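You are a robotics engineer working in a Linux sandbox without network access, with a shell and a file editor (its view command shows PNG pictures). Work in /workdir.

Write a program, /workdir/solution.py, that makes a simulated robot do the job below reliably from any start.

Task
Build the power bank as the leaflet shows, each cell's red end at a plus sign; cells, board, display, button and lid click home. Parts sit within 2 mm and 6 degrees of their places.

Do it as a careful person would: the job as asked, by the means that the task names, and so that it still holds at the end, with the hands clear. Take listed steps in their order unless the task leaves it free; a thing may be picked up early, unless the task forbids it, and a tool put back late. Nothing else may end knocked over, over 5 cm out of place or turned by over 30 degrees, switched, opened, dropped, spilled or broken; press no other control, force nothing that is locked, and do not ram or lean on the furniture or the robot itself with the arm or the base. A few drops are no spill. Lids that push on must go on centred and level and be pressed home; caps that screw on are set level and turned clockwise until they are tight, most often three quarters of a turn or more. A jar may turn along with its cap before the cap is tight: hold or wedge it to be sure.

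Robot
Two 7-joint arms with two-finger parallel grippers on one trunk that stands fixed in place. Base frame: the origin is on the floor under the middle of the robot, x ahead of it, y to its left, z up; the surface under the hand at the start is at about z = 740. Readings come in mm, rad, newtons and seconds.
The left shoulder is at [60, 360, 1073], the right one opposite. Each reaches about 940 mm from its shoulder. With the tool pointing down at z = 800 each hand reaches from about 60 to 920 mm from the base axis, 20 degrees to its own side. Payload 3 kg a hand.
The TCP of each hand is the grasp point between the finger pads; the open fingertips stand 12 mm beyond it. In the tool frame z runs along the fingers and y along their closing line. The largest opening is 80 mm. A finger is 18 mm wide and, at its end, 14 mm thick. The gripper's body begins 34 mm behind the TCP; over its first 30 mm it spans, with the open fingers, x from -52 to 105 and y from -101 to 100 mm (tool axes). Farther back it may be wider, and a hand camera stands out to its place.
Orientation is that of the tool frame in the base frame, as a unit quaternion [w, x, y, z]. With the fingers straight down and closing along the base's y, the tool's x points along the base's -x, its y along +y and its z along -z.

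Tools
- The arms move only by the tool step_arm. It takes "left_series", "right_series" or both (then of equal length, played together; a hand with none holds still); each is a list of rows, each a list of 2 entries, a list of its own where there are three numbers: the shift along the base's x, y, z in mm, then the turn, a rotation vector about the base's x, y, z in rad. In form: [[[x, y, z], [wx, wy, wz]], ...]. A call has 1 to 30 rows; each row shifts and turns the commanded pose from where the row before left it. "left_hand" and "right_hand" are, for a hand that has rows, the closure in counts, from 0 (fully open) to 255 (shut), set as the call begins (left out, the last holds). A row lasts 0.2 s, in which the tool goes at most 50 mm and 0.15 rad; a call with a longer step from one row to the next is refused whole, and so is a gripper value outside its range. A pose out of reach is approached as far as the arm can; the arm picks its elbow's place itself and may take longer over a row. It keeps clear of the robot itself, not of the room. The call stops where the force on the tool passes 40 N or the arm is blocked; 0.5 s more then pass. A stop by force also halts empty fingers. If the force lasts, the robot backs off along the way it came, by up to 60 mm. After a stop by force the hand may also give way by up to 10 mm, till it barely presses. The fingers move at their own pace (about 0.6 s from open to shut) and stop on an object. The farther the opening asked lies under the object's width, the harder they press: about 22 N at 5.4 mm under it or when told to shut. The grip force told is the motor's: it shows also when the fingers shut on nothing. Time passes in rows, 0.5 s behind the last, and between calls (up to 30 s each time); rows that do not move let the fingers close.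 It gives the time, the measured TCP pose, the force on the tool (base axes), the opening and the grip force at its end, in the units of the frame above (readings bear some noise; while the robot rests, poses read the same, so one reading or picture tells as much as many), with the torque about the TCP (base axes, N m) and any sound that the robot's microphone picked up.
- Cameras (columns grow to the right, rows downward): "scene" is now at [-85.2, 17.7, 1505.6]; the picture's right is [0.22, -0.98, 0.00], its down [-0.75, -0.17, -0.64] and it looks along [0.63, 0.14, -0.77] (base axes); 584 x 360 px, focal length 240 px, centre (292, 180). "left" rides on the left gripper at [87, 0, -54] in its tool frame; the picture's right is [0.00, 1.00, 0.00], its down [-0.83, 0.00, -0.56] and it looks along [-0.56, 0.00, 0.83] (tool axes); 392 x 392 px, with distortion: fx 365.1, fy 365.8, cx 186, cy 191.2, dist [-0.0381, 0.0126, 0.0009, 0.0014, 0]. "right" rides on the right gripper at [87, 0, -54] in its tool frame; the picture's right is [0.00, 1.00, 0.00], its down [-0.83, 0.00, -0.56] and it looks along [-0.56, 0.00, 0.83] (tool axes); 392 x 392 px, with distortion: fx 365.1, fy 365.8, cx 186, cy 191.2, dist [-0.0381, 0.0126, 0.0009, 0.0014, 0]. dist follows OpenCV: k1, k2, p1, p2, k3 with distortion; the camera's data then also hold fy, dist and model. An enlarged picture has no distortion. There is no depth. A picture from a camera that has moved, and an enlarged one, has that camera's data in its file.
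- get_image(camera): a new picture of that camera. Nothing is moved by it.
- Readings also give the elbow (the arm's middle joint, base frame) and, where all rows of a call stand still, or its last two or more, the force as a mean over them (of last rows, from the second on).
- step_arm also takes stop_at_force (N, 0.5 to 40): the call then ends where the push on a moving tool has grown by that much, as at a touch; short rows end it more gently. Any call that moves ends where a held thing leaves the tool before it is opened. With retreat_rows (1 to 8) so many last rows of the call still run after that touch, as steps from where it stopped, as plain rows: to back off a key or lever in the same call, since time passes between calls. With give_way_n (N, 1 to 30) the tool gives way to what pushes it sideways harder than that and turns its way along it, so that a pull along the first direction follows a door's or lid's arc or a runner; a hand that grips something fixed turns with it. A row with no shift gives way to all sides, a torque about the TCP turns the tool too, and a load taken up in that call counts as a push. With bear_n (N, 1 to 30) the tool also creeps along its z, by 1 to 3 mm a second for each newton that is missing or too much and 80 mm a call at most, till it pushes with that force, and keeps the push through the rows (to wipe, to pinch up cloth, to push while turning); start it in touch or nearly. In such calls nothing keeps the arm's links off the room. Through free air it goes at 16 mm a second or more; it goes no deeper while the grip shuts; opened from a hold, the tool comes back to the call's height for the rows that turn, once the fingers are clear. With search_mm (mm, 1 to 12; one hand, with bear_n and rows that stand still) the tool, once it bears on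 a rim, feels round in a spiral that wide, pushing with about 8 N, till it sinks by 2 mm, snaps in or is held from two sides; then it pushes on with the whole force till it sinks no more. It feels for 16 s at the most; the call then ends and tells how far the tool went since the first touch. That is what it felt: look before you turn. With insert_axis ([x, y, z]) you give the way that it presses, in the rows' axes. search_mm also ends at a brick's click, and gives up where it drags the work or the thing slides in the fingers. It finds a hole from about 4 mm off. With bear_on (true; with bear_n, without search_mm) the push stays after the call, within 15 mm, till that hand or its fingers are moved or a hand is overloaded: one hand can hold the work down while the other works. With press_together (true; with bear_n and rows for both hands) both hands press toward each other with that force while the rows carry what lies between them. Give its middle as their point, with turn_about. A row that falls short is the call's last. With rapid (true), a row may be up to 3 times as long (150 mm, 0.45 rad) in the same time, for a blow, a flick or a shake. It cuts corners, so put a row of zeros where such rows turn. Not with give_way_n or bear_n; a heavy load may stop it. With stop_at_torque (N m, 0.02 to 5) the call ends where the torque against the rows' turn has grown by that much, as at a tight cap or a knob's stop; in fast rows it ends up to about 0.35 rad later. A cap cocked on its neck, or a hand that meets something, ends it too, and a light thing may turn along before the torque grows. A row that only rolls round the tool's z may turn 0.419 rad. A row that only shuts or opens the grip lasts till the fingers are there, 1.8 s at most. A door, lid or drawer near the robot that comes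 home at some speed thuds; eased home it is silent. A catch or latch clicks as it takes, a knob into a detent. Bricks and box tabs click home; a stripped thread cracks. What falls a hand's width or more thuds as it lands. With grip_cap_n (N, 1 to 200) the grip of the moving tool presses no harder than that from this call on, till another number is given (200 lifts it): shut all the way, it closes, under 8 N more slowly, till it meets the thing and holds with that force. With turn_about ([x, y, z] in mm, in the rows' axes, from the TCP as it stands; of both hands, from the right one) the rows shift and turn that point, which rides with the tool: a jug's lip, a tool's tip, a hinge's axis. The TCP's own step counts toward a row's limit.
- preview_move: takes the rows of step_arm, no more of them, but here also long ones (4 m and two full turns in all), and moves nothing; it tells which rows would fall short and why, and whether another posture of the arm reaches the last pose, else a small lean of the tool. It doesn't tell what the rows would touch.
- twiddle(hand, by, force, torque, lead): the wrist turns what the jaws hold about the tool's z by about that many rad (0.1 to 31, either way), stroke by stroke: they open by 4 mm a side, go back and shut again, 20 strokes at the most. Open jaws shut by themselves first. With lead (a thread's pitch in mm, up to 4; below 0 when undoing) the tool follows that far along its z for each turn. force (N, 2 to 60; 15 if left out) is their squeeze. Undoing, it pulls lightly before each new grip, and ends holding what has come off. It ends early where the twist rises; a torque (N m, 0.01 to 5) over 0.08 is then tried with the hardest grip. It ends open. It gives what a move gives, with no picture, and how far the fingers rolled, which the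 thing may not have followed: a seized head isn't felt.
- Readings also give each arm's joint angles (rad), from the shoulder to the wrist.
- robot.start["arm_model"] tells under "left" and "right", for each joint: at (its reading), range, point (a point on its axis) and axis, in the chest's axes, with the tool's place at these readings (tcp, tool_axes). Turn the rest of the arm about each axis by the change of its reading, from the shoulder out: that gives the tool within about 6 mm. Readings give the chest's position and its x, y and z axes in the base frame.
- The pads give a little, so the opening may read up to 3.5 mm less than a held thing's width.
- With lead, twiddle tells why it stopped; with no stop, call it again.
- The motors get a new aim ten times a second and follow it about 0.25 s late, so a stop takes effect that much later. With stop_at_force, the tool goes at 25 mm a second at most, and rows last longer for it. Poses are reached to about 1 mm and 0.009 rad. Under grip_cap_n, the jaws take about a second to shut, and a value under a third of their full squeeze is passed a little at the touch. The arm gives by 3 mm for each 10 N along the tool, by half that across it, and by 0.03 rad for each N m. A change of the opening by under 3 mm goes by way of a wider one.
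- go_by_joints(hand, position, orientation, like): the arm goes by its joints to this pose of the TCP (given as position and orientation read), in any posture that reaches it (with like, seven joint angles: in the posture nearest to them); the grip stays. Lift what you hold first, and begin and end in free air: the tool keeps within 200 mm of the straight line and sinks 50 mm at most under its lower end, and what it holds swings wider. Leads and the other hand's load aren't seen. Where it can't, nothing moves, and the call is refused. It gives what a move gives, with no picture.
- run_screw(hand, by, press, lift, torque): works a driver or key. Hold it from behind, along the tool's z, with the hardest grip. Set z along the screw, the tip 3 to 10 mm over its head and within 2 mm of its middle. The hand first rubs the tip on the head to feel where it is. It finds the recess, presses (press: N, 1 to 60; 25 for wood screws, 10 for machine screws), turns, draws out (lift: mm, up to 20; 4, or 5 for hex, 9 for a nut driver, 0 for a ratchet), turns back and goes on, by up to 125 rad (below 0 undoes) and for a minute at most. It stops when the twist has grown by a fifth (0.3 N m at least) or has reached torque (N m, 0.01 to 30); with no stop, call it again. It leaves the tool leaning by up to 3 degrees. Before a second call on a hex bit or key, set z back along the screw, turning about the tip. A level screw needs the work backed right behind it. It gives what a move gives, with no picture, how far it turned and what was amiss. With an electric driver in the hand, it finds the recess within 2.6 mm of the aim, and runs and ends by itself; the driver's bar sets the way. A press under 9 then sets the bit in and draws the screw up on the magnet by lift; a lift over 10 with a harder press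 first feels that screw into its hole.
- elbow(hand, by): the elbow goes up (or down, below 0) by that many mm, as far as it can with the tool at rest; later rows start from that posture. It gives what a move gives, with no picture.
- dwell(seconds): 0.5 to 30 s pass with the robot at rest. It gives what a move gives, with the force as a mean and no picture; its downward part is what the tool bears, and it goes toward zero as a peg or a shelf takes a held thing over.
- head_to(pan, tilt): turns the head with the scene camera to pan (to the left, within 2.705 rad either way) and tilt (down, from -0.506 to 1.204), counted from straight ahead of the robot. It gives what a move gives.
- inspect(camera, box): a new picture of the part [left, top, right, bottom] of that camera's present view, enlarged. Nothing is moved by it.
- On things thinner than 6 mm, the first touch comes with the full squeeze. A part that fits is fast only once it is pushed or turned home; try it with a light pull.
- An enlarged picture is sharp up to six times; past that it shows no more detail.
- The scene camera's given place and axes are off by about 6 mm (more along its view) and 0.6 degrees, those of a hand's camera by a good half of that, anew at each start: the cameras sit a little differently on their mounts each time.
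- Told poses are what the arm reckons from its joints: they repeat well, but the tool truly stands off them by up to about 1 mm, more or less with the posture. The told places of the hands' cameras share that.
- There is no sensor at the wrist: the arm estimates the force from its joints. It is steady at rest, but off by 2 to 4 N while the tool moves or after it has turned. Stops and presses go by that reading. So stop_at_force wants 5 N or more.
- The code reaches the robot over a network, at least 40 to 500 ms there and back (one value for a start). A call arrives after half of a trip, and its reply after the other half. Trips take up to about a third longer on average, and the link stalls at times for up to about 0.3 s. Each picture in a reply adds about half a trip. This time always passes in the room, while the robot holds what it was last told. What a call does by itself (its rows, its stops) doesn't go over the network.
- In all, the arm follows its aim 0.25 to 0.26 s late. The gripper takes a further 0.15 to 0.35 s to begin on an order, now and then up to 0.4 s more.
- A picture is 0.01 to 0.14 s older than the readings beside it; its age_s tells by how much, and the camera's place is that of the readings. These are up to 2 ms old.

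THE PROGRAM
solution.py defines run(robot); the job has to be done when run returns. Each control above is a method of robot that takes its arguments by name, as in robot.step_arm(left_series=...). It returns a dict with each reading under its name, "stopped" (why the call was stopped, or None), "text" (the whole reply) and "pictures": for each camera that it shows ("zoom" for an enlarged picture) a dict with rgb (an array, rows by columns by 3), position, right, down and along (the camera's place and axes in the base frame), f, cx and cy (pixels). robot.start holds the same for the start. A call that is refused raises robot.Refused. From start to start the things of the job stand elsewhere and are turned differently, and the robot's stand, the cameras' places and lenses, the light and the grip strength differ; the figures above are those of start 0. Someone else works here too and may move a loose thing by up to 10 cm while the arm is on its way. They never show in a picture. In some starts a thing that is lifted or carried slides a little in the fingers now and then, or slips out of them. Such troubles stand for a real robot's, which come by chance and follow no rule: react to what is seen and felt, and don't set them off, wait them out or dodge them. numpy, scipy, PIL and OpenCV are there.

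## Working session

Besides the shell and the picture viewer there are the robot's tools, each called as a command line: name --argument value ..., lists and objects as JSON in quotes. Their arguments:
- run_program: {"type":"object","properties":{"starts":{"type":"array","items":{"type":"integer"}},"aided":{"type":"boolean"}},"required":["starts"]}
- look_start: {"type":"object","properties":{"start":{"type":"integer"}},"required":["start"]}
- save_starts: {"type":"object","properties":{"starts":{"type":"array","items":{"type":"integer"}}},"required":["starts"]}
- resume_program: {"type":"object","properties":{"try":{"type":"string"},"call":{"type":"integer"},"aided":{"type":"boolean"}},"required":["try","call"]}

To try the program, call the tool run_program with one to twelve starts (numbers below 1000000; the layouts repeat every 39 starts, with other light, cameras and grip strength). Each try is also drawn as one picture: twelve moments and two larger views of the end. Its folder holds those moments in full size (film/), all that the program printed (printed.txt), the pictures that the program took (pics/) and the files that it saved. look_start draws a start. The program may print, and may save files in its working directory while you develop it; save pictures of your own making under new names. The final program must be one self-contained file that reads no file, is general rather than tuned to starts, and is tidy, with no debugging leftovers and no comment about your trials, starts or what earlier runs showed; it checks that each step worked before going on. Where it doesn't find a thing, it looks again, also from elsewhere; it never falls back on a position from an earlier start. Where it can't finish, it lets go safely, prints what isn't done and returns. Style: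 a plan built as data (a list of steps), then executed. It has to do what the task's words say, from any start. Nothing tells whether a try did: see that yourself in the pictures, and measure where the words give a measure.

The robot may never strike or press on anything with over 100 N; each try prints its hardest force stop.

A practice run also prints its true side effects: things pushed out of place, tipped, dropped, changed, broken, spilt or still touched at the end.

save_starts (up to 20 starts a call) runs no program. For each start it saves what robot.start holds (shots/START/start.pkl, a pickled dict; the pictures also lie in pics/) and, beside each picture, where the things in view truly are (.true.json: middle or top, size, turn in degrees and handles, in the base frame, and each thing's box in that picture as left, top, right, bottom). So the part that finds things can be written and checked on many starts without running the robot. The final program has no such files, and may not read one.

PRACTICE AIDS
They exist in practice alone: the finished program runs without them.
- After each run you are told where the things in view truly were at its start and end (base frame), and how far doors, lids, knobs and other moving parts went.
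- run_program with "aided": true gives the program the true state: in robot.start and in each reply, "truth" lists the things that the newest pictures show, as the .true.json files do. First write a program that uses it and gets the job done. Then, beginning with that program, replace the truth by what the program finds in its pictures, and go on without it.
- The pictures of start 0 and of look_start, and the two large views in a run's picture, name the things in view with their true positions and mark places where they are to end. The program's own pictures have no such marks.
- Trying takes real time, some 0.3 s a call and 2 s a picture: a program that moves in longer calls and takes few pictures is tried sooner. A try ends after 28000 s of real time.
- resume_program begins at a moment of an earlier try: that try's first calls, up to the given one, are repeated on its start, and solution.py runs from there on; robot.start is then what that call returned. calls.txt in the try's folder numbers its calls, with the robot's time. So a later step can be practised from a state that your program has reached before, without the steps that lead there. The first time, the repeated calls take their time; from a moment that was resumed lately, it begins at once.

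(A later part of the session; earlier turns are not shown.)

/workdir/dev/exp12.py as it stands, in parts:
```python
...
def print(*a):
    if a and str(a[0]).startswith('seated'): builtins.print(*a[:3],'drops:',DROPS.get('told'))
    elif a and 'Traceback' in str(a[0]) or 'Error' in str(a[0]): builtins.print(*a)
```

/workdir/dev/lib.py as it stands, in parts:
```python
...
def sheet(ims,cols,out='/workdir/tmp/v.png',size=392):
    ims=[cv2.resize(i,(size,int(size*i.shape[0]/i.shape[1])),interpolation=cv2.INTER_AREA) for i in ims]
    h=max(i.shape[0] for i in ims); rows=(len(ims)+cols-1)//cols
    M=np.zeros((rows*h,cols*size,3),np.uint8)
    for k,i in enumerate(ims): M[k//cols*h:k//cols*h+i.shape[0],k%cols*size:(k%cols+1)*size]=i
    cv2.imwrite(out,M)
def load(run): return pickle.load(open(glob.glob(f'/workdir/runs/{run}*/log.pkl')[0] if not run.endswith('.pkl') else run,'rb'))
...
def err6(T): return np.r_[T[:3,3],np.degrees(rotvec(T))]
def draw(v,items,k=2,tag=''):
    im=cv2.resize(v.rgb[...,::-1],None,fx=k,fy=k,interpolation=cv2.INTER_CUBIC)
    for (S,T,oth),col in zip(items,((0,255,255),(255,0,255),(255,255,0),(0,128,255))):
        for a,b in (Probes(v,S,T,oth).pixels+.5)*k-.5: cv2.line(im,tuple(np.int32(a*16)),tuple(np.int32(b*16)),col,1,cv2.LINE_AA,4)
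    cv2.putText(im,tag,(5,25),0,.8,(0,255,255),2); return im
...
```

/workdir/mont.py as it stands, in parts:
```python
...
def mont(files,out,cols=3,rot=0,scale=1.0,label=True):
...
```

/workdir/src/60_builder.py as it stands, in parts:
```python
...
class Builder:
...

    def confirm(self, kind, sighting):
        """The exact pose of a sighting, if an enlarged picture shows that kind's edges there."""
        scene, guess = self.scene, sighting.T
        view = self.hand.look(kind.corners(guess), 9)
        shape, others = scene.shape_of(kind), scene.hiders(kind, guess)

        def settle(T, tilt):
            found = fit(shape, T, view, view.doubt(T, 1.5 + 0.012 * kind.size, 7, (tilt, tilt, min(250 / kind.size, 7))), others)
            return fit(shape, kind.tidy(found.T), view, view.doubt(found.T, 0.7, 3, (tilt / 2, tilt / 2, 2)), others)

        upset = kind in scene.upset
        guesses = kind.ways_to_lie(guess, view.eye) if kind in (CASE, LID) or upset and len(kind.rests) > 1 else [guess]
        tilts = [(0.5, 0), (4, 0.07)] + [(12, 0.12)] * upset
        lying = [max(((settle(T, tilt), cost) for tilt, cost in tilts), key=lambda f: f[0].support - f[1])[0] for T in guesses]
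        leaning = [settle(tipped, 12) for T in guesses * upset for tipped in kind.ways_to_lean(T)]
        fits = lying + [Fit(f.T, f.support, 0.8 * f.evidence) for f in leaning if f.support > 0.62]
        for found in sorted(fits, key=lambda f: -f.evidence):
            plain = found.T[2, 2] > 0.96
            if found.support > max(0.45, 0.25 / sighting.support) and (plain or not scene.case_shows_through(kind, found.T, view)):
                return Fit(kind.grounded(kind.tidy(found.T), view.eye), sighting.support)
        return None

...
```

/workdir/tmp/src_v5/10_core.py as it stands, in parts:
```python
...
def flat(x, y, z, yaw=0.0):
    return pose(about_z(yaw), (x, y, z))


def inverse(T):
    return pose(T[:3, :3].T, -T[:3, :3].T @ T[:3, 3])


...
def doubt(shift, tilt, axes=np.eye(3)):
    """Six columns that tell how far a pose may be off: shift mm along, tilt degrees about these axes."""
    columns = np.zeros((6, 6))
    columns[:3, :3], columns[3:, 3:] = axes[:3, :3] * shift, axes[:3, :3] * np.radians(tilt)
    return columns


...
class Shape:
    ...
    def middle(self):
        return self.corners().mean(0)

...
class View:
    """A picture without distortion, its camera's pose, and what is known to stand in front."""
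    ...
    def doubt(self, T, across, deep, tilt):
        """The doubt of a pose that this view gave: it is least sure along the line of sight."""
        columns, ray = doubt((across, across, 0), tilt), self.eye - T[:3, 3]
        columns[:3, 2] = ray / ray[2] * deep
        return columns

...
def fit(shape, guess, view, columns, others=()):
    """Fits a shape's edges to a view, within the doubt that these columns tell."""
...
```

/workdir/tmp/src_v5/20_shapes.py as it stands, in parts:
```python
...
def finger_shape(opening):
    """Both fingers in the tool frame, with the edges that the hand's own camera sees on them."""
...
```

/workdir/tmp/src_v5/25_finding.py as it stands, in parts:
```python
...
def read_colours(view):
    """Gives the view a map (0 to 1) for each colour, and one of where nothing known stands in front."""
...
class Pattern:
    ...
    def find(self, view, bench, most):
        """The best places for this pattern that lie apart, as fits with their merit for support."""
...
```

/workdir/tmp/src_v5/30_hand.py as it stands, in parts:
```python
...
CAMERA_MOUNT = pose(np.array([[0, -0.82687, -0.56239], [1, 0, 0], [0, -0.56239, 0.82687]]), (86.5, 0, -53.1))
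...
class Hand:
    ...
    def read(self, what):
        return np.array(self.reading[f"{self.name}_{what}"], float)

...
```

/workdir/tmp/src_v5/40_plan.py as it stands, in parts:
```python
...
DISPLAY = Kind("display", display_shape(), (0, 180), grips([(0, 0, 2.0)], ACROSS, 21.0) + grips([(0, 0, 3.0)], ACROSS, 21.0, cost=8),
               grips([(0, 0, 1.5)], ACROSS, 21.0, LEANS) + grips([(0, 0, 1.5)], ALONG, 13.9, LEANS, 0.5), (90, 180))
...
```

```bash
cd /workdir; python - <<'EOF'
import subprocess
fs=[f'runs/066_start233/pics/{n:03d}_zoom.png' for n in (5,26,275,276,278,286,287,289,297,298,299,301)]
from mont import mont
mont(fs,'tmp/v.png',4,0,0.8)
EOF
cat src/25_finding.py
```

```text
# ---------------------------------------------------------------- finding things by their colours

TABLE = 740.0

# Against the mat: log red/green, log blue/green, how far both may be off, least and most log brightness.
COLOURS = {
    "mat": (0.0, 0.0, 0.15, -1.3, 0.8),
    "green": (-0.42, -0.28, 0.28, -1.0, 0.8),
    "red": (1.35, 0.0, 0.48, -1.2, 0.7),
    "yellow": (0.57, -0.7, 0.33, -0.8, 0.9),
    "orange": (0.95, -0.45, 0.24, -0.8, 0.9),
    "blue": (0.05, 0.45, 0.27, -1.2, 0.4),
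    "cream": (0.42, 0.03, 0.07, -0.3, 1.2),
    "light": (0.36, 0.06, 0.14, -0.1, 1.2),
    "dark": (0.33, 0.16, 0.15, -2.5, 0.28),
    "black": (0.34, 0.12, 0.22, -2.5, -0.35),
    "lime": (0.1, -0.12, 0.085, -0.35, 0.9),
}


def read_colours(view):
    """Gives the view a map (0 to 1) for each colour, and one of where nothing known stands in front."""
    height, width = view.rgb.shape[:2]
    pixels = np.dstack(np.meshgrid(np.arange(0, width, 4), np.arange(0, height, 4))).astype(float)
    points = view.on_level(pixels.reshape(-1, 2), TABLE)
    hidden = np.zeros(len(points), bool)
    for solid, place in view.hiders:
        hidden |= solid.hides(apply(inverse(place), points), apply(inverse(place), view.eye), 1.5)
    view.open = cv2.resize(np.float32(~hidden).reshape(pixels.shape[:2]), (width, height), interpolation=cv2.INTER_NEAREST)
    logs = np.log(view.smooth + 4)
    tone = np.dstack([logs[..., 0] - logs[..., 1], logs[..., 2] - logs[..., 1], logs.mean(2)])
    mat = np.array([-0.4, -0.1, 4.4], np.float32)
    for radius in (0.25, 0.1, 0.07):
        near = (np.linalg.norm(tone[..., :2] - mat[:2], axis=2) < radius) & (tone[..., 2] > 3.4)
        mat = np.median(tone[near], 0) if near.sum() > 200 else mat
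    red, blue, bright = np.moveaxis(tone - mat, 2, 0)
    view.colours = {
        name: np.exp(-0.7 * (np.hypot(red - r, blue - b) / off) ** 4) * view.open
        * np.clip(np.minimum(bright - least, most - bright) / 0.15 + 0.5, 0, 1)
        for name, (r, b, off, least, most) in COLOURS.items()}
    return view


def strike_out(view, shape, T, colours=("red", "green", "blue")):
    """Takes a known part's telling colours off the view's maps, so that no other part is seen in them."""
    for colour in set(colours) & set(shape.spots):
        points, areas = apply(T, shape.spots[colour][:, :3]), np.linalg.norm(shape.spots[colour][:, 3:], axis=1)
        radii = (0.7 * np.sqrt(areas) + 1) * view.f / np.maximum(view.depth(points), 50)
        for (u, v), radius in zip(np.clip(view.project(points), -1e3, 1e4), radii):
            cv2.circle(view.colours[colour], (round(u), round(v)), round(radius), 0, -1)


def pick_values(image, pixels):
    """An image's values at these pixels, 0 outside of it."""
    grid = np.asarray(pixels, np.float32).reshape(len(pixels), -1, 2)
    return cv2.remap(image, grid, None, cv2.INTER_LINEAR).reshape(pixels.shape[:-1])


def apart(places, merit, count, near, degrees):
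    """The best few places, of which no two are both near and turned alike."""
    chosen, left = [], np.argsort(-merit)
    while len(left) and len(chosen) < count:
        chosen.append(left[0])
        away = places[left] - places[left[0]]
        left = left[(np.linalg.norm(away[:, :2], axis=1) > near) | (np.abs(wrap(away[:, 3])) > degrees)]
    return chosen


class Bench:
    """The table from above: where its mat lies bare, and where the leaflets rise from it."""

    PITCH = 4.0
    XS, YS = np.arange(280, 1004, PITCH), np.arange(-620, 704, PITCH)
    POINTS = np.dstack([*np.meshgrid(XS, YS, indexing="ij"), np.full((len(XS), len(YS)), TABLE)])
    LEAFLET_SLOPE, LEAFLET_HEIGHT = 0.36, 280.0
    SIDE_ROOM = 120.0

    def __init__(self, views):
        mat, cream = (np.any([self.map_of(view, colour) for view in views], 0) for colour in ("mat", "cream"))
        mat = ndimage.binary_opening(mat)
        paper = cream & ~ndimage.maximum_filter1d(mat, 20, axis=0, mode="constant", origin=-10)
        paper[-1] = True
        self.foot = ndimage.grey_closing(self.XS[paper.argmax(0)] - self.PITCH, 52, mode="nearest")
        self.foot = ndimage.minimum_filter1d(self.foot, 7)
        patches = ndimage.label(mat & (self.XS[:, None] < self.foot))[0]
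        self.bare = patches == np.bincount(patches[patches > 0], minlength=2).argmax()
        self.front, self.left = self.XS[self.bare.any(1).argmax()], self.YS[::-1][self.bare.any(0)[::-1].argmax()]
        self.extent, self.vicinity = (self.outline(self.POINTS[self.bare], grown) for grown in (0, 10))

    def map_of(self, view, colour):
        return pick_values(view.colours[colour], view.project(self.POINTS)) > 0.6

    def note(self, view):
        self.bare |= self.map_of(view, "mat") & self.extent

    def cover(self, corners):
        self.bare &= ~self.outline(corners, 1)

    def cells(self, points):
        return (points[..., :2] - [self.XS[0], self.YS[0]]) / self.PITCH

    def at(self, chart, points):
        """The values of a chart of the table under these points."""
        return ndimage.map_coordinates(np.asarray(chart, np.float32), np.moveaxis(self.cells(points), -1, 0), order=1)

    def outline(self, points, grown):
        """The cells within the hull of these points, and so many more round it."""
        hull = cv2.convexHull(np.int32(np.rint(self.cells(points)[:, ::-1])))
        return cv2.dilate(cv2.fillConvexPoly(np.zeros(self.bare.shape, np.uint8), hull, 1), None, iterations=grown) > 0

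    def room(self, taken, freed):
        """A chart of how far each place lies within bare mat, with the hulls of some points taken and of some freed."""
        bare = self.bare.copy()
        for corners in freed:
            bare |= self.outline(corners, 1 + (np.ptp(corners, axis=0).max() > 100) * 2) & self.extent
        for corners in taken:
            bare &= ~self.outline(corners, 0)
        return ndimage.distance_transform_edt(bare) * self.PITCH

    def wall_gap(self, points):
        """How far these points stay in front of the leaflets, and clear of the room's side."""
        height = points[..., 2] - TABLE
        face = np.interp(points[..., 1], self.YS, self.foot) + height * self.LEAFLET_SLOPE
        ahead = np.maximum(face - points[..., 0], height - self.LEAFLET_HEIGHT)
        return np.minimum(ahead, self.left + self.SIDE_ROOM - points[..., 1])

    def nearest_foot(self, y0, y1, beside):
        """The least x of the leaflets' foot between these two y and so far beside them."""
        return self.foot[np.abs(self.YS - (y0 + y1) / 2) < abs(y1 - y0) / 2 + beside].min()

    def holds(self, points):
        return (points[..., 0] > self.front - 25) & (self.wall_gap(points) > -8)


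class Pattern:
    """A shape's colours as it rests on the table, and a halo round it that lacks its first colour."""

    def __init__(self, shape, rest):
        self.rest, extent = rest, np.ptp(apply(rest, shape.corners()), axis=0)
        self.size, self.spots = np.linalg.norm(extent[:2]), {}
        for colour, spots in shape.spots.items():
            outward, above = unit(spots[:, 3:]), rest[2, :3]
            off = spots[:, :3] + 0.5 * outward
            covered = shape.hides(off, off + 0.1 * outward, -0.2) | shape.hides(off, 1e4 * above, -0.2) & (outward @ above > 0.5)
            spots = spots[~covered & (outward @ above > -0.5)]
            if len(spots):
                self.spots[colour] = apply(self.rest, spots[:, :3]), spots[:, 3:] @ rest[:3, :3].T
        self.key = next(iter(self.spots))
        half = extent / 2 + 2.5 + 0.45 * extent[2]
        halo = Shape(half[:2].sum() / 7)
        halo.patch(2, extent[2] / 2, (-half[0], half[0]), (-half[1], half[1]))
        self.halo = halo.ends.mean(1)

    def merit(self, places, view):
        """How well (1 at most) the view shows this pattern at each of these places."""
        toward = spread_out((view.eye - places[:, :3])[:, None], places * [0, 0, 0, -1])[:, 0]

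        def values(points, colour):
            pixels = view.project(spread_out(points, places))
            return pick_values(view.colours[colour], pixels), pick_values(view.open, pixels)

        shares, weights = [], []
        for colour, (points, normals) in self.spots.items():
            area = np.maximum(unit(toward) @ normals.T, 0) + 1e-9
            found, shown = values(points, colour)
            shares.append(np.average(1.25 * found - 0.25 * shown, axis=1, weights=area))
            weights.append(area.sum(1) ** 0.3)
        found, shown = values(self.halo, self.key)
        return np.average(shares, axis=0, weights=weights) - found.sum(1) / np.maximum(shown.sum(1), 4)

    def seeds(self, view, bench, rng):
        """Places that set a spot of the first colour on a pixel of that colour, lone patches favoured."""
        key = np.float32(view.colours[self.key] > 0.5)
        window = int(1.5 * self.size * view.f / (view.eye[2] - TABLE)) | 1
        rows, columns = np.nonzero(key)
        pixels = np.c_[columns, rows]
        chance = bench.holds(view.on_level(pixels, TABLE + 8)) / (cv2.blur(key, (window, window))[rows, columns] + 0.004)
        count = int(min(600 * chance.sum() / window ** 2, 4000))
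        if count == 0:
            return np.zeros((0, 4))
        pixels = pixels[rng.choice(len(pixels), count, p=chance / chance.sum())]
        spots = rng.choice(self.spots[self.key][0], count)
        yaws, levels = rng.uniform(-180, 180, count), TABLE + np.maximum(rng.uniform(-7, 14, count), 0)
        offsets = Rotation.from_euler("z", yaws[:, None], degrees=True).apply(spots)
        return np.c_[view.on_level(pixels, (levels + spots[:, 2])[:, None]) - offsets, yaws]

    def find(self, view, bench, most):
        """The best places for this pattern that lie apart, as fits with their merit for support."""
        rng = np.random.default_rng(0)
        places = self.seeds(view, bench, rng)
        if not len(places):
            return []
        merit, near = self.merit(places, view), min(0.25 * self.size, 40)
        spread = np.array([0.07 * self.size, 0.07 * self.size, 4, 16])
        for count, tries in ((6 * most + 12, 30), (3 * most + 6, 50), (2 * most + 3, 80), (most + 2, 80), (most + 1, 80)):
            places = places[apart(places, merit, count, near, 45)]
            steps = rng.normal(size=(len(places), tries, 4)) * spread
            steps[:, 0] = 0
            steps[..., 2] = np.clip(steps[..., 2], TABLE - places[:, 2:3], TABLE + 24 - places[:, 2:3])
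            rays = view.eye - places[:, None, :3]
            steps[..., :2] += rays[..., :2] / rays[..., 2:] * steps[..., 2:3]
            trials = places[:, None] + steps
            merits = self.merit(trials.reshape(-1, 4), view).reshape(-1, tries) - 0.002 * (trials[..., 2] - TABLE)
            places, merit, spread = trials[np.arange(len(places)), merits.argmax(1)], merits.max(1), spread * 0.6
        merit *= bench.holds(places[:, :3])
        return [Fit(flat(*places[k]) @ self.rest, float(merit[k])) for k in apart(places, merit, most, near, 180)]
```

View /workdir/tmp/v.png

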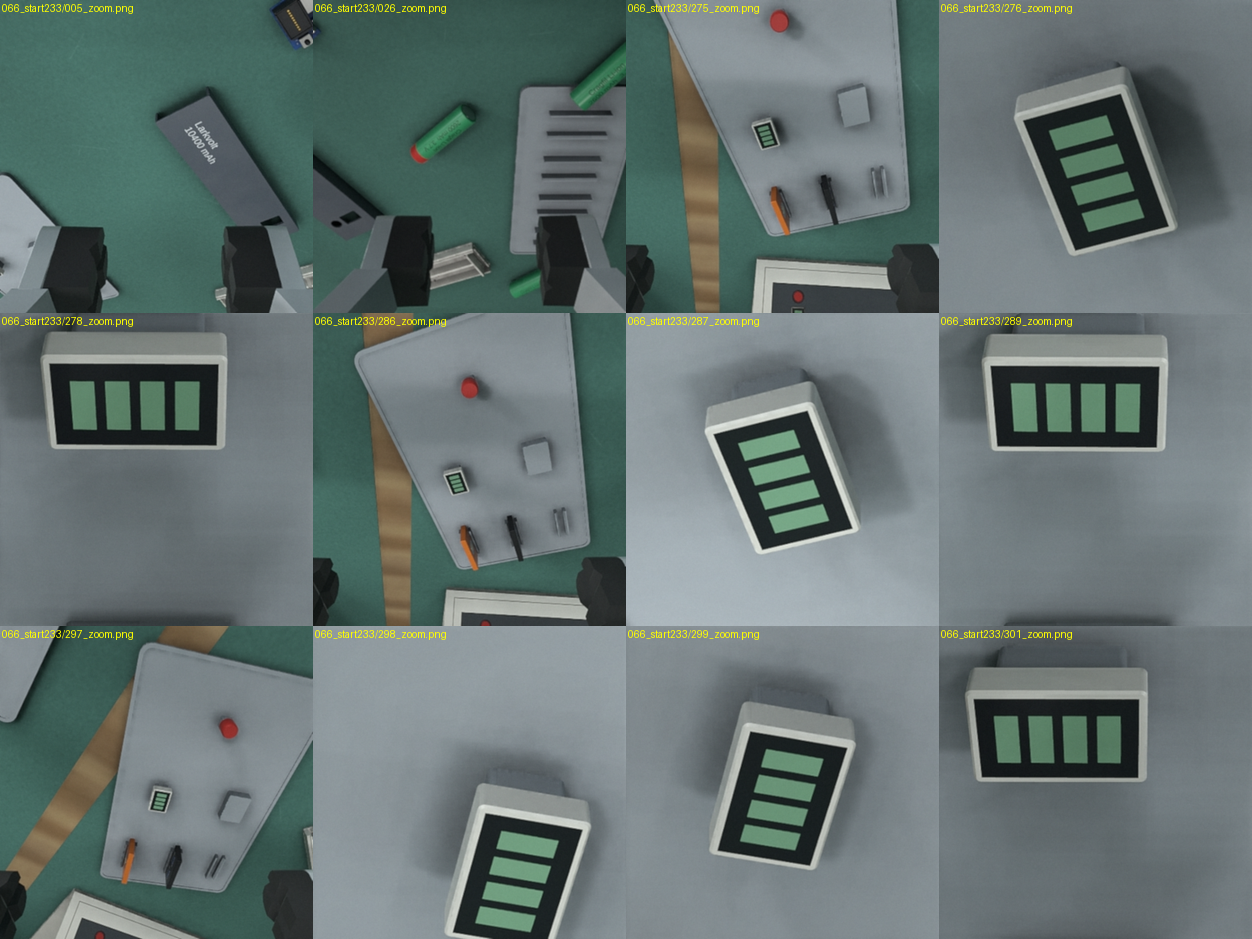

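```bash
cd /workdir; cat dev/lib.py | head -60; grep -n "def finger_shape" -A22 src/20_shapes.py; grep -n "def display_shape" -A22 src/20_shapes.py
```

```text
import sys,pickle,glob
src='\n'.join(open(f).read() for f in sorted(glob.glob('/workdir/src/*.py')))
exec(src)
np.set_printoptions(precision=2,suppress=True,linewidth=200)
def sheet(ims,cols,out='/workdir/tmp/v.png',size=392):
    ims=[cv2.resize(i,(size,int(size*i.shape[0]/i.shape[1])),interpolation=cv2.INTER_AREA) for i in ims]
    h=max(i.shape[0] for i in ims); rows=(len(ims)+cols-1)//cols
    M=np.zeros((rows*h,cols*size,3),np.uint8)
    for k,i in enumerate(ims): M[k//cols*h:k//cols*h+i.shape[0],k%cols*size:(k%cols+1)*size]=i
    cv2.imwrite(out,M)
def load(run): return pickle.load(open(glob.glob(f'/workdir/runs/{run}*/log.pkl')[0] if not run.endswith('.pkl') else run,'rb'))
def view_of(e):
    v=View(e['pic']); v.tool=e['tool']; v.hiders=[(finger_shape(e['opening']),v.tool)] if e['who']!='calibrate' else []; return v
_A={}
def shape_for(name,e):
    if name=='fingers': return finger_shape(e['opening'])
    if name!='case': return [k for k in KINDS if k.name==name][0].shape
    n=e['seated']
    if n not in _A:
        A=CASE.shape
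        for st in PLAN[:n]: A=A.with_part(st.kind.shape,pose(p=st.home))
        _A[n]=A
    return _A[n]
def six(T):
    R=about_z(-yaw_of(T))@T[:3,:3]; return np.r_[T[:3,3],np.degrees(rotvec(R))[:2],yaw_of(T)]
def err6(T): return np.r_[T[:3,3],np.degrees(rotvec(T))]
def draw(v,items,k=2,tag=''):
    im=cv2.resize(v.rgb[...,::-1],None,fx=k,fy=k,interpolation=cv2.INTER_CUBIC)
    for (S,T,oth),col in zip(items,((0,255,255),(255,0,255),(255,255,0),(0,128,255))):
        for a,b in (Probes(v,S,T,oth).pixels+.5)*k-.5: cv2.line(im,tuple(np.int32(a*16)),tuple(np.int32(b*16)),col,1,cv2.LINE_AA,4)
    cv2.putText(im,tag,(5,25),0,.8,(0,255,255),2); return im
def drawn(e,tag='',fits=True):
    last={f['name']:f for f in e['fits']} if fits else {}
    return draw(view_of(e),[(shape_for(n,e),f['T'],[(shape_for(a,e),T) for a,T in f['others']]) for n,f in last.items()],tag=tag+' '+e['who']+' '+' '.join(f"{f['support']:.2f}" for f in last.values()))
160:def finger_shape(opening):
161-    """Both fingers in the tool frame, with the edges that the hand's own camera sees on them."""
162-    s = Shape(3.0)
163-    for k in SIDES:
164-        def y(outward):
165-            return k * (opening / 2 + outward)
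166-        s.block((-9, 8.8), (y(-0.6), y(14.3)), (-5.5, 9.8))
167-        s.block((-6, 6), (y(-0.6), y(14.3)), (9.8, 12))
168-        s.block((-11, 11), (y(7), y(22)), (-34, -5.5))
169-        s.line((8.8, y(9.45), -5), (8.8, y(9.45), 8))
170-        s.line((8.8, y(14.3), -5), (8.8, y(14.3), 8))
171-        s.line((8.8, y(1), 9.75), (8.8, y(13), 9.75))
172-        s.line((8.8, y(1), -5.35), (8.8, y(7.5), -5.35))
173-    return s
122:def display_shape():
123-    s = Shape(3.0)
124-    s.block((-6.9, 6.9), (-10.45, 10.45), (0, 5.0), "tbu")
125-    s.patch(2, 5.0, (-6.03, 6.03), (-9.55, 9.55))
126-    for k in (-1.5, -0.5, 0.5, 1.5):
127-        s.patch(2, 5.0, (-3.6, 3.6), (k * 4.05 - 1.41, k * 4.05 + 1.41))
128-    s.paint("lime", (-3.6, 3.6), (-7.5, 7.5), (4.0, 5.0), 2, "z")
129-    s.paint("light", (-6.9, 6.9), (-10.45, 10.45), (1.5, 5.0), 2, "xy")
130-    s.paint("light", (-6.9, 6.9), (-10.45, 10.45), (0, 1.5), 2.5, "z")
131-    return s
132-
133-
134-def button_shape():
135-    s = Shape(2.5)
136-    s.rod(2, (0, 8.9), (0, 0), 5.18, (0.7, 8.5))
137-    s.rod(2, (0, 9.7), (0, 0), 4.42)
138-    s.ring(2, 9.7, (0, 0), 4.42, 16)
139-    s.ring(2, 0, (0, 0), 5.18, 16)
140-    s.ring(2, 0, (0, 0), 1.9, 8)
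141-    s.paint_round("red", 2, (0, 9.7), 5.18, 3)
142-    s.paint("red", (-4.2, 4.2), (-4.2, 4.2), (0, 9.7), 2.8, "z")
143-    return s
144-
```

```bash
cd /workdir; cat > dev/cal233.py <<'EOF'
exec(open('/workdir/dev/lib.py').read())
import json
from PIL import Image
def pic(run,n):
    p=json.load(open(f'runs/{run}/pics/{n:03d}_zoom.json')); p['rgb']=np.array(Image.open(f'runs/{run}/pics/{n:03d}_zoom.png').convert('RGB')); return p
def cal(p,opening=30):
    view=View(p); view.tool=view.told@inverse(CAMERA_MOUNT)
    fingers=finger_shape(opening)
    f1=fit(fingers,view.tool,view,doubt(3.5,(0,0,.3),view.tool))
    f2=fit(fingers,f1.T,view,doubt(.7,(0,0,.3),view.tool))
    return view,f2,inverse(view.told)@view.tool@inverse(f2.T)@view.T
if __name__=='__main__':
    ims=[]
    for n in (5,26):
        v,f,C=cal(pic('066_start233',n)); print(n,f.support,f.evidence,err6(C)); ims.append(draw(v,[(finger_shape(30),f.T,[])],k=3)[700:])
    sheet(ims,1,size=1176)
    for run in sorted(glob.glob('runs/066_*')):
        run=run[5:]; ns=sorted(int(f[-12:-9]) for f in glob.glob(f'runs/{run}/pics/*_zoom.png') if len(f.split('/')[-1])==12)
        out=[]
        for n in (ns[0],ns[7]):
            v,f,C=cal(pic(run,n)); out+=[round(f.support,2),err6(C)[:3]]
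        print(run,*out)
EOF
python dev/cal233.py
```

```text
5 0.731587836268731 22.755311148972257 [ 1.87  1.36  9.16  0.   -0.09  0.14]
26 0.6995318942566378 20.944702928925995 [-0.48  0.69 -1.84 -0.    0.01 -0.01]
066_start224 0.67 [ 1.5  -1.53 -1.29] 0.64 [-1.77  2.59 -1.22]
066_start225 0.7 [ 0.81 -0.01  0.49] 0.61 [-0.38  2.78  7.28]
066_start226 0.71 [-0.77  1.9  -2.21] 0.7 [-0.47  0.46  8.29]
066_start227 0.68 [-0.97 -3.88 -8.47] 0.68 [ 0.71  1.76 -3.22]
066_start228 0.69 [0.28 0.61 7.57] 0.73 [ 2.46  1.35 -7.98]
066_start229 0.69 [ 0.16 -2.22  1.57] 0.65 [ 1.33  3.96 -0.01]
066_start230 0.67 [ 2.59  1.65 -2.37] 0.75 [0.76 0.72 6.1 ]
066_start231 0.75 [-2.05  1.16 -3.47] 0.66 [-1.55  2.07 -7.92]
066_start232 0.74 [-2.57 -0.13  0.42] 0.69 [5.53 1.53 5.05]
066_start233 0.73 [1.87 1.36 9.16] 0.7 [-0.48  0.69 -1.84]
066_start234 0.62 [-0.61 -0.78  1.63] 0.66 [-3.97  2.46 -2.46]
066_start235 0.77 [-0.62 -3.71 -3.9 ] 0.73 [ 1.93 -1.19  5.14]
```

View /workdir/tmp/v.png

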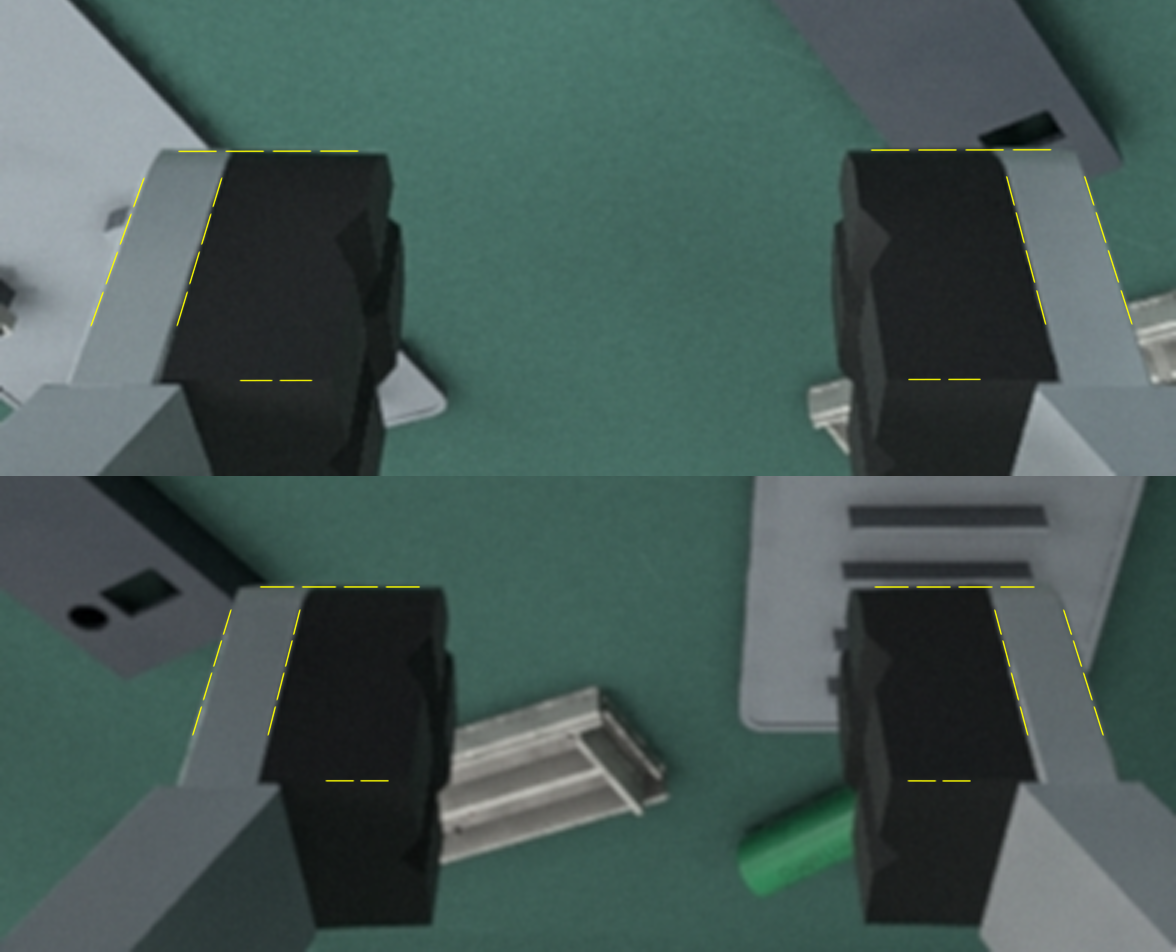

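```bash
cd /workdir; cat > dev/d233.py <<'EOF'
exec(open('/workdir/dev/cal233.py').read().split("if __name__")[0])
run='066_start233'
_,_,C=cal(pic(run,5))
class B:
    def holds(s,p): return np.ones(p.shape[:-1],bool)
def V(n,op=80):
    v=View(pic(run,n),C); v.tool=v.told@inverse(CAMERA_MOUNT); v.hiders=[(finger_shape(op),v.tool)]; return v
truth=flat(672,-254,751.5,-67)
for w,c,p in ((275,276,278),(286,287,289),(297,299,301)):
    wide=read_colours(V(w))
    for rest in DISPLAY.rests:
        for s in rest.pattern.find(wide,B(),1): print('sighting',rest.degrees,round(s.support,2),DISPLAY.middle(s.T))
    s=DISPLAY.rests[0].pattern.find(wide,B(),1)[0]
    v=V(c)
    f=fit(DISPLAY.shape,s.T,v,v.doubt(s.T,1.8,7,(.5,.5,7))); print(' c1',f.support,f.evidence,DISPLAY.middle(f.T))
    f=fit(DISPLAY.shape,f.T,v,v.doubt(f.T,.7,3,(.25,.25,2))); print(' c2',f.support,f.evidence,DISPLAY.middle(f.T))
    for yaw in (0,90):
        t=truth@flat(0,0,0,yaw)
        g=fit(DISPLAY.shape,t,v,v.doubt(t,1.8,7,(.5,.5,7))); g=fit(DISPLAY.shape,g.T,v,v.doubt(g.T,.7,3,(.25,.25,2))); print(' from truth',yaw,g.support,g.evidence,DISPLAY.middle(g.T))
    v=V(p,34); P=f.T
    for size in (1,2.5):
        g=fit(DISPLAY.shape,P,v,size*doubt((1.5,1.5,2),(1.5,2.5,2),P)); print(' pick',size,g.support,g.evidence,DISPLAY.middle(g.T),six(g.T)[3:], 'tool',v.tool[:3,3])
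    for yaw in (0,90):
        t=truth@flat(0,0,0,yaw)
        g=fit(DISPLAY.shape,t,v,2.5*doubt((1.5,1.5,2),(1.5,2.5,2),t)); print(' pick from truth',yaw,g.support,g.evidence,DISPLAY.middle(g.T))
EOF
python dev/d233.py
```

```text
sighting 0 0.95 [ 677.66 -252.65  744.83]
sighting 90 0.97 [ 658.23 -260.05  748.04]
sighting 180 0.74 [ 775.65 -238.3   745.07]
 c1 0.8508323122689242 89.2752309194332 [ 672.6  -252.68  753.38]
 c2 0.8418135379289163 88.57574979342232 [ 672.43 -252.68  753.65]
 from truth 0 0.8513430178963762 89.43806156287329 [ 672.55 -252.68  753.47]
 from truth 90 0.36731614308531296 -2.7621363797445344 [ 669.   -255.57  766.11]
 pick 1 0.8105562702462954 84.0881179409911 [ 671.5  -253.2   753.88] [  1.09  -0.33 114.03] tool [ 664.65 -250.28  802.01]
 pick 2.5 0.8143327171838187 83.53431104244373 [ 671.49 -253.19  753.86] [  1.29  -0.34 114.14] tool [ 664.65 -250.28  802.01]
 pick from truth 0 0.8064121888939089 83.90781896650789 [ 671.48 -253.18  753.85]
 pick from truth 90 0.47999318589094087 14.437337103405733 [ 669.76 -258.08  754.67]
sighting 0 0.97 [ 680.94 -252.23  742.61]
sighting 90 0.98 [ 670.86 -270.4   746.9 ]
sighting 180 0.72 [ 780.16 -237.63  742.6 ]
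 c1 0.8309502068231671 82.9413928739537 [ 672.84 -252.75  753.23]
 c2 0.8113335079570052 81.2702202292979 [ 672.17 -252.75  754.08]
 from truth 0 0.811301010068831 81.344054727137 [ 672.11 -252.76  754.14]
 from truth 90 0.3371054859852653 -7.695610976838035 [ 670.   -257.44  754.54]
 pick 1 0.8182202073991327 81.43959632795504 [ 671.35 -253.18  753.78] [  0.31  -0.42 113.64] tool [ 665.75 -250.32  802.21]
 pick 2.5 0.8179277901386809 81.53993449714122 [ 671.34 -253.18  753.78] [  0.52  -0.46 113.75] tool [ 665.75 -250.32  802.21]
 pick from truth 0 0.8062290662553251 83.04219084608206 [ 671.36 -253.39  754.04]
 pick from truth 90 0.40647939404012556 5.961999307718583 [ 669.55 -257.92  754.4 ]
sighting 0 0.97 [ 677.71 -247.45  742.5 ]
sighting 90 0.95 [ 672.81 -265.2   746.9 ]
sighting 180 0.79 [ 759.92 -241.58  757.62]
 c1 0.8369865088850178 83.51982097530637 [ 671.65 -252.62  754.48]
 c2 0.8392071605741052 83.59305636235209 [ 671.54 -252.71  754.64]
 from truth 0 0.8398641095722177 83.6652339193605 [ 671.52 -252.72  754.67]
 from truth 90 0.29706089210649994 -14.186075000772899 [ 679.52 -249.58  742.2 ]
 pick 1 0.8156098459108204 85.07705809574443 [ 671.41 -253.32  753.76] [ -0.84   0.34 -66.13] tool [ 663.72 -254.54  802.66]
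 pick 2.5 0.8132661052376561 85.1289131129717 [ 671.4  -253.31  753.74] [ -1.04   0.41 -66.04] tool [ 663.72 -254.54  802.66]
 pick from truth 0 0.8132494916479343 85.13395604136839 [ 671.4  -253.32  753.75]
 pick from truth 90 0.41230291245469525 7.465619792410651 [ 669.6  -258.08  754.38]
```

```bash
cd /workdir; cat src/50_scene.py
```

```text
# ---------------------------------------------------------------- what is known of the table

class Choice(NamedTuple):
    """A way to take a part and where to bring it."""
    cost: float
    hand: Hand
    grip: Grip
    opening: float
    goal: np.ndarray


NO_WAY = Choice(np.inf, None, None, 0.0, None)


class Offset(NamedTuple):
    """How a part lies off its place: mm beside and over it, and degrees turned."""
    beside: float
    over: float
    turned: float
    support: float

    def within(self, beside, over, turned):
        return self.support > 0.4 and self.beside < beside and self.over < over and self.turned < turned


class Scene:
    """Where the case and the loose parts were seen, what the case holds, and what a hand can do there."""

    def __init__(self, hands):
        self.hands = hands
        self.bench = None
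        self.case = None
        self.assembly = CASE.shape
        self.loose = Counter([CASE, *(step.kind for step in PLAN)])
        self.seen = {kind: [] for kind in KINDS}
        self.failed = []
        self.upset = set()
        self.last_at = {}

    def shape_of(self, kind):
        return self.assembly if kind is CASE else kind.shape

    def seat(self, step):
        self.assembly = self.assembly.with_part(step.kind.shape, pose(p=step.home))
        self.loose[step.kind] -= 1
        self.forget(step.kind, self.case @ pose(p=step.home))
        self.failed = []
        self.upset.discard(step.kind)

    def near_mat(self, T):
        return self.bench.at(self.bench.vicinity, T[None, :3, 3])[0] > 0

    def trust(self, kind, T):
        """Off the mat there is much that only looks like a part, and the case has much that looks like a toppled one."""
        return 0.55 if not self.near_mat(T) else 0.7 if kind.rest(T).degrees and self.on_case(kind, T, 8) else 1.0

    def sightings(self, kind, view):
        """Where a wide view shows a loose part of this kind: upright, or in any rest once such a part may have toppled."""
        count = self.loose[kind]
        patterns = [Pattern(self.assembly, np.eye(4))] if kind is CASE else [rest.pattern for rest in kind.rests]
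        found = [s for pattern in patterns[:None if kind in self.upset else 1] if count for s in pattern.find(view, self.bench, count + 2)]
        found = [Fit(s.T, s.support * self.trust(kind, s.T)) for s in found]
        return [s for s in found if s.support > 0.3]

    def appeal(self, step, sighting):
        """Which sighting to go for: the surest, and of several parts first one that lies on the case, then a handy one."""
        if self.loose[step.kind] == 1:
            return sighting.support
        cost = -15 if self.on_case(step.kind, sighting.T, 20) else min(self.direct(step, sighting.T, sighting.T).cost, 9)
        return min(sighting.support, 0.7) - 0.01 * cost

    def case_shows_through(self, kind, T, view):
        """Whether a close view shows the case's edges where a part at this pose would hide them."""
        if kind is CASE or not self.on_case(kind, T, 25):
            return False
        probes = Probes(view, self.assembly, fit(self.assembly, self.case, view, doubt(1.5, (0.1, 0.1, 0.9))).T)
        behind = kind.shape.hides(apply(inverse(T), 2 * probes.points - view.eye), apply(inverse(T), view.eye), 0.4)
        return behind.sum() > 4 and probes.nearest(0.25)[1][behind].mean() > 0.63

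    def note(self, view):
        """Takes over what a wide view shows, in place of what was seen there before."""
        self.bench.note(view)
        for kind in KINDS:
            new = self.sightings(kind, view)
            old = [s for s in self.seen[kind] if not view.shows(kind.corners(s.T))]
            self.seen[kind] = []
            for sighting in sorted(new + old, key=lambda s: -s.support):
                if not any(kind.overlap(sighting.T, s.T) for s in self.seen[kind]):
                    self.seen[kind].append(sighting)
            if kind in (CASE, CELL, PORT):
                for sighting in sorted(new, key=lambda s: -s.support)[:self.loose[kind]]:
                    if sighting.support > 0.5:
                        strike_out(view, self.shape_of(kind), sighting.T)
            if kind is CASE and self.case is not None:
                strike_out(view, self.assembly, self.case)

    def forget(self, kind, T):
        self.seen[kind] = [s for s in self.seen[kind] if not kind.overlap(s.T, T)]

    def over_case(self, point, border=0.0):
        """Whether this point lies in or over the case, or within this border of it."""
        return self.case is not None and (np.abs(apply(inverse(self.case), point)[:2]) - border < (95, 25)).all()

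    def on_case(self, kind, T, border=0.0):
        return self.over_case(kind.middle(T), border)

    def lid_under(self, kind, T):
        """The pose of the lid if the part at this pose lies on it."""
        lids = [s.T for s in self.seen[LID][:1] if kind is not LID and kind.base(T) > TABLE + 8]
        return next((L for L in lids if covers(LID.shape, L, kind.corners(T) - 6 * UP, 3)), None)

    def hiders(self, kind, T):
        return [(self.assembly, self.case)] if kind is not CASE and self.on_case(kind, T) else []

    def surroundings(self, step):
        """Corners of the stretch of the case that a step's part goes into."""
        half = max(np.ptp(step.kind.shape.corners()[:, 0]) / 2 + 8, 25)
        xs = np.clip(step.home[0] + np.array([-half, half]), -92, 92)
        return apply(self.case, list(product(xs, (-25, 25), (0, 20))))

    def things(self, but, at):
        """Shapes and poses of all that lies about, without the part of this kind at this pose."""
        found = [] if but is CASE or self.case is None else [(self.assembly, self.case)]
        for kind in KINDS[1:]:
            others = [s for s in self.seen[kind] if kind is not but or not kind.overlap(s.T, at)]
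            found += [(kind.shape, s.T) for s in others[:self.loose[kind] - (kind is but)] if s.support > 0.4]
        return found

    def crowding(self, T, opening, things):
        """A cost for how near the gripper comes to things on its way down to this pose; infinite for table and wall."""
        points, body = apply(T, gripper_points(opening)), apply(T, BODY_POINTS)
        gap = self.bench.wall_gap(points).min()
        if points[:, 2].min() < TABLE + 0.3 or gap < -6 or self.bench.wall_gap(body).min() < 8:
            return np.inf
        if (self.bench.at(self.bench.bare, body[body[:, 2] < TABLE + 14]) < 1).any():
            return 30.0
        low = points[points[:, 2] < TABLE + 45]
        costs = (cost for margin, cost in ((0.3, 30.0), (2.5, 4.0), (5.0, 1.0)) if any(covers(*thing, low, margin) for thing in things))
        return next(costs, 0.0) + max(0.0, 8 - gap) / 2

    def effort(self, hand, T, opening, things):
        """A cost for bringing this hand's tool to this pose."""
        strain = hand.strain(T)
        if strain == np.inf:
            return strain
        again = sum(6 if h is hand and angle_between(T, F) < 12 else 3 for h, F in self.failed
                    if np.linalg.norm((T - F)[:2, 3]) < 9 and abs(T[:3, 1] @ F[:3, 1]) > 0.97)
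        return strain + again + self.crowding(T, opening, things)

    def takings(self, kind, T, some_grips, P):
        """The ways to take the part that now lies at P, where it lies at T, with one of these grips; the cheapest first."""
        things, found = self.things(kind, P), []
        room = self.bench.room([], [kind.corners(P)]) if kind in self.upset and kind.base(T) < TABLE + 2 else None
        for grip, (spare, cost) in product(some_grips, ((13, 0), (7, 1.5))):
            opening = min(grip.width + spare, WIDEST)
            points = apply(T @ grip.G, gripper_points(opening))
            if room is not None:
                cost += max(0, 7 - self.bench.at(room, points[points[:, 2] < TABLE + 12]).min(initial=7))
            if not covers(self.shape_of(kind), T, points, 0.3):
                found += [Choice(cost + grip.cost + self.effort(hand, T @ grip.G, opening, things), hand, grip, opening, None)
                          for hand in self.hands]
        return sorted((c for c in found if c.cost < np.inf), key=lambda c: c.cost)

    def cheapest(self, takings, goals, things):
        """The best of these takings with the best of these goals, each of which comes with a cost."""
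        best = NO_WAY
        for taking, (goal, cost) in product(takings, goals):
            if taking.cost + cost < best.cost:
                cost += taking.cost + self.effort(taking.hand, goal @ taking.grip.G, taking.grip.width + 6, things)
                best = min(best, taking._replace(cost=cost, goal=goal), key=lambda c: c.cost)
        return best

    def direct(self, step, T, P):
        """The best way to take the part that now lies at P straight to its place in the case, from where it lies at T."""
        goals = [(self.case @ home, 0) for home in step.homes()]
        things = [thing for thing in self.things(step.kind, P) if thing[0] is not self.assembly]
        return self.cheapest(self.takings(step.kind, T, step.kind.setting, P), goals, things)

    def offset(self, step, found):
        """How a part that was seen lies off this step's place."""
        kind, part, home = step.kind, inverse(self.case) @ found.T, step.homes()[0]
        shift = kind.middle(part) - kind.middle(home)
        return Offset(np.linalg.norm(shift[:2]), shift[2], kind.degrees_between(part, home), found.support)

    def awkwardness(self, kind, places, P):
        """What it costs to have the part that now lies at P at each of these places, and the room round it there."""
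        half = kind.rest(P).extent / 2
        ground = spread_out(lattice([(-half[0], half[0]), (-half[1], half[1]), (0, 0)], 17), places)
        taken = [apply(T, shape.corners()) for shape, T in self.things(kind, P)]
        room = self.bench.at(self.bench.room(taken, [kind.corners(P)] * (kind in (CASE, LID))), ground).min(1)
        ends = spread_out(np.outer(SIDES, [half[0], 0, 0]), places)
        beyond = np.array([np.linalg.norm(ends[..., :2] - h.shoulder[:2], axis=2).max(1) - h.REACH + 20 for h in self.hands])
        cost = np.clip(beyond / 5 + 1, 0, 4).sum(0) + np.clip(beyond.min(0) / 2, 0, None)
        cost += np.clip(115 - self.bench.wall_gap(ends).min(1), 0, None) / 3 + np.clip(26 - room, 0, None) / 5
        return cost, room

    def spots(self, kind, P, count):
        """Some handy places on the bare mat for the part at P, as poses with their costs."""
        places = np.array(list(product(np.arange(self.bench.front + 20, 800, 14), np.arange(-300, 400, 14), [TABLE], range(0, 180, 15))))
        cost, room = self.awkwardness(kind, places, P)
        places, cost = places[room > 6], (cost + np.linalg.norm(places[:, :2] - P[:2, 3], axis=1) / 300)[room > 6]
        rest = kind.rest(P)
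        goals = [(places[k] + [0, 0, 0, half], cost[k]) for k in apart(places, -cost, count, 40, 40) for half in (0, 180)]
        return [(flat(*place) @ rest.T, cost + abs(wrap(place[3] - rest.under(P)[3])) / 180) for place, cost in goals]

    def unhandiness(self, kind, T, P):
        return self.awkwardness(kind, kind.rest(T).under(T)[None], P)[0][0]

    def move(self, kind, P, goals):
        return self.cheapest(self.takings(kind, P, kind.rest(P).moving, P), goals, self.things(kind, P))

    def case_move(self, now):
        """The best way to a place where the case is handier for both hands than it is now."""
        return self.move(CASE, self.case, [(T, cost) for T, cost in self.spots(CASE, self.case, 10) if cost < now - 0.5])

    def case_aside(self):
        """The best way to a handy place for the case that lies well off its present one."""
        return self.move(CASE, self.case, [(T, cost) for T, cost in self.spots(CASE, self.case, 30) if distance(T, self.case) > 60])

    def top(self, x):
        """The least height at which shut fingers pass across the case at this x, clear of all that is seated."""
        return next(z for z in np.arange(12, 40, 0.5) if not covers(self.assembly, np.eye(4), lattice([(x - 11, x + 11), (-25, 25), (z, z)], 2), 1.2))

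    def pull(self, kind, P):
        """The best way to draw a part that no grip can take toward the robot: hooked from behind, or else pinched as it lies."""
        things, now, found = self.things(kind, P), self.unhandiness(kind, P, P), [NO_WAY]
        pinches = grips([(*kind.middle(P)[:2] - (4, 0), TABLE + 1.5)], range(-30, 31, 10), WIDEST, (0, -15, -28), 4, P)
        for hand, hold in product(self.hands, kind.rest(P).hooks + pinches * (kind not in (CASE, LID))):
            tool = P @ hold.G
            way = unit(tool[:3, 0] * [1, 1, 0])
            goal = shifted(P, 40 * way)
            if way[0] < -0.5 and (then := self.unhandiness(kind, goal, P)) < now - 0.5:
                cost = hold.cost + self.effort(hand, tool, hold.width, things) + then / 4 + 4 * (1 + way[0])
                found.append(Choice(cost, hand, hold, hold.width, goal))
        return min(found, key=lambda c: c.cost)

    def tip(self, kind, T, P):
        """The best way to tip the toppled part that now lies at P toward upright, where it lies at T."""
        rest = kind.rest(T)
        goals = [(flat(*rest.under(T)) @ tipped, cost) for tipped, cost in rest.tipped]
        return self.cheapest(self.takings(kind, T, rest.tipping, P), goals, self.things(kind, P))

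    def detour(self, step, P):
        """The best way to bring the part at P nearer to going straight into the case: tipped up, or laid elsewhere."""
        kind = step.kind
        if kind.rest(P).degrees == 0:
            return self.move(kind, P, [(T, cost + self.direct(step, T, P).cost) for T, cost in self.spots(kind, P, 10)])
        ways = [self.move(kind, P, [(T, 3 + cost + self.tip(kind, T, P).cost) for T, cost in self.spots(kind, P, 80)])]
        if kind.base(P) < TABLE + 2 and self.near_mat(P):
            ways.append(self.tip(kind, P, P))
        return min(ways, key=lambda c: c.cost)

    def resting_places(self, hand, held):
        """Where a held part can be set down: where it lay, unless that was on the case, or on the bare mat."""
        kind, things = held.kind, self.things(held.kind, held.origin)
        goals = [(T, cost + self.effort(hand, T @ held.grip.G, held.grip.width + 6, things)) for T, cost in self.spots(kind, held.origin, 6)]
        free = [T for T, cost in sorted(goals, key=lambda goal: goal[1]) if cost < np.inf]
        return free[:3] if self.on_case(kind, held.origin) else [held.origin, *free[:2]]

    def release_height(self, step, tool, width):
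        """The least height over its place at which a part can be let go, the fingers clear of the case."""
        points = apply(tool, np.r_[gripper_points(width), gripper_points(width + 7)])
        heights = max(step.rests, 1) + np.arange(0, 6, 0.25)
        return next((h for h in heights if not covers(self.assembly, self.case, points + h * UP, 0.9)), None)


def covers(shape, T, points, margin):
    """Whether any of these points lies within or under a thing, grown by the margin."""
    points = apply(inverse(T), points)
    points = points[(np.abs(points - shape.middle()) < np.ptp(shape.corners(), axis=0) / 2 + 15).all(1)]
    return len(points) > 0 and shape.hides(points, 1e5 * T[2, :3], margin).any()
```

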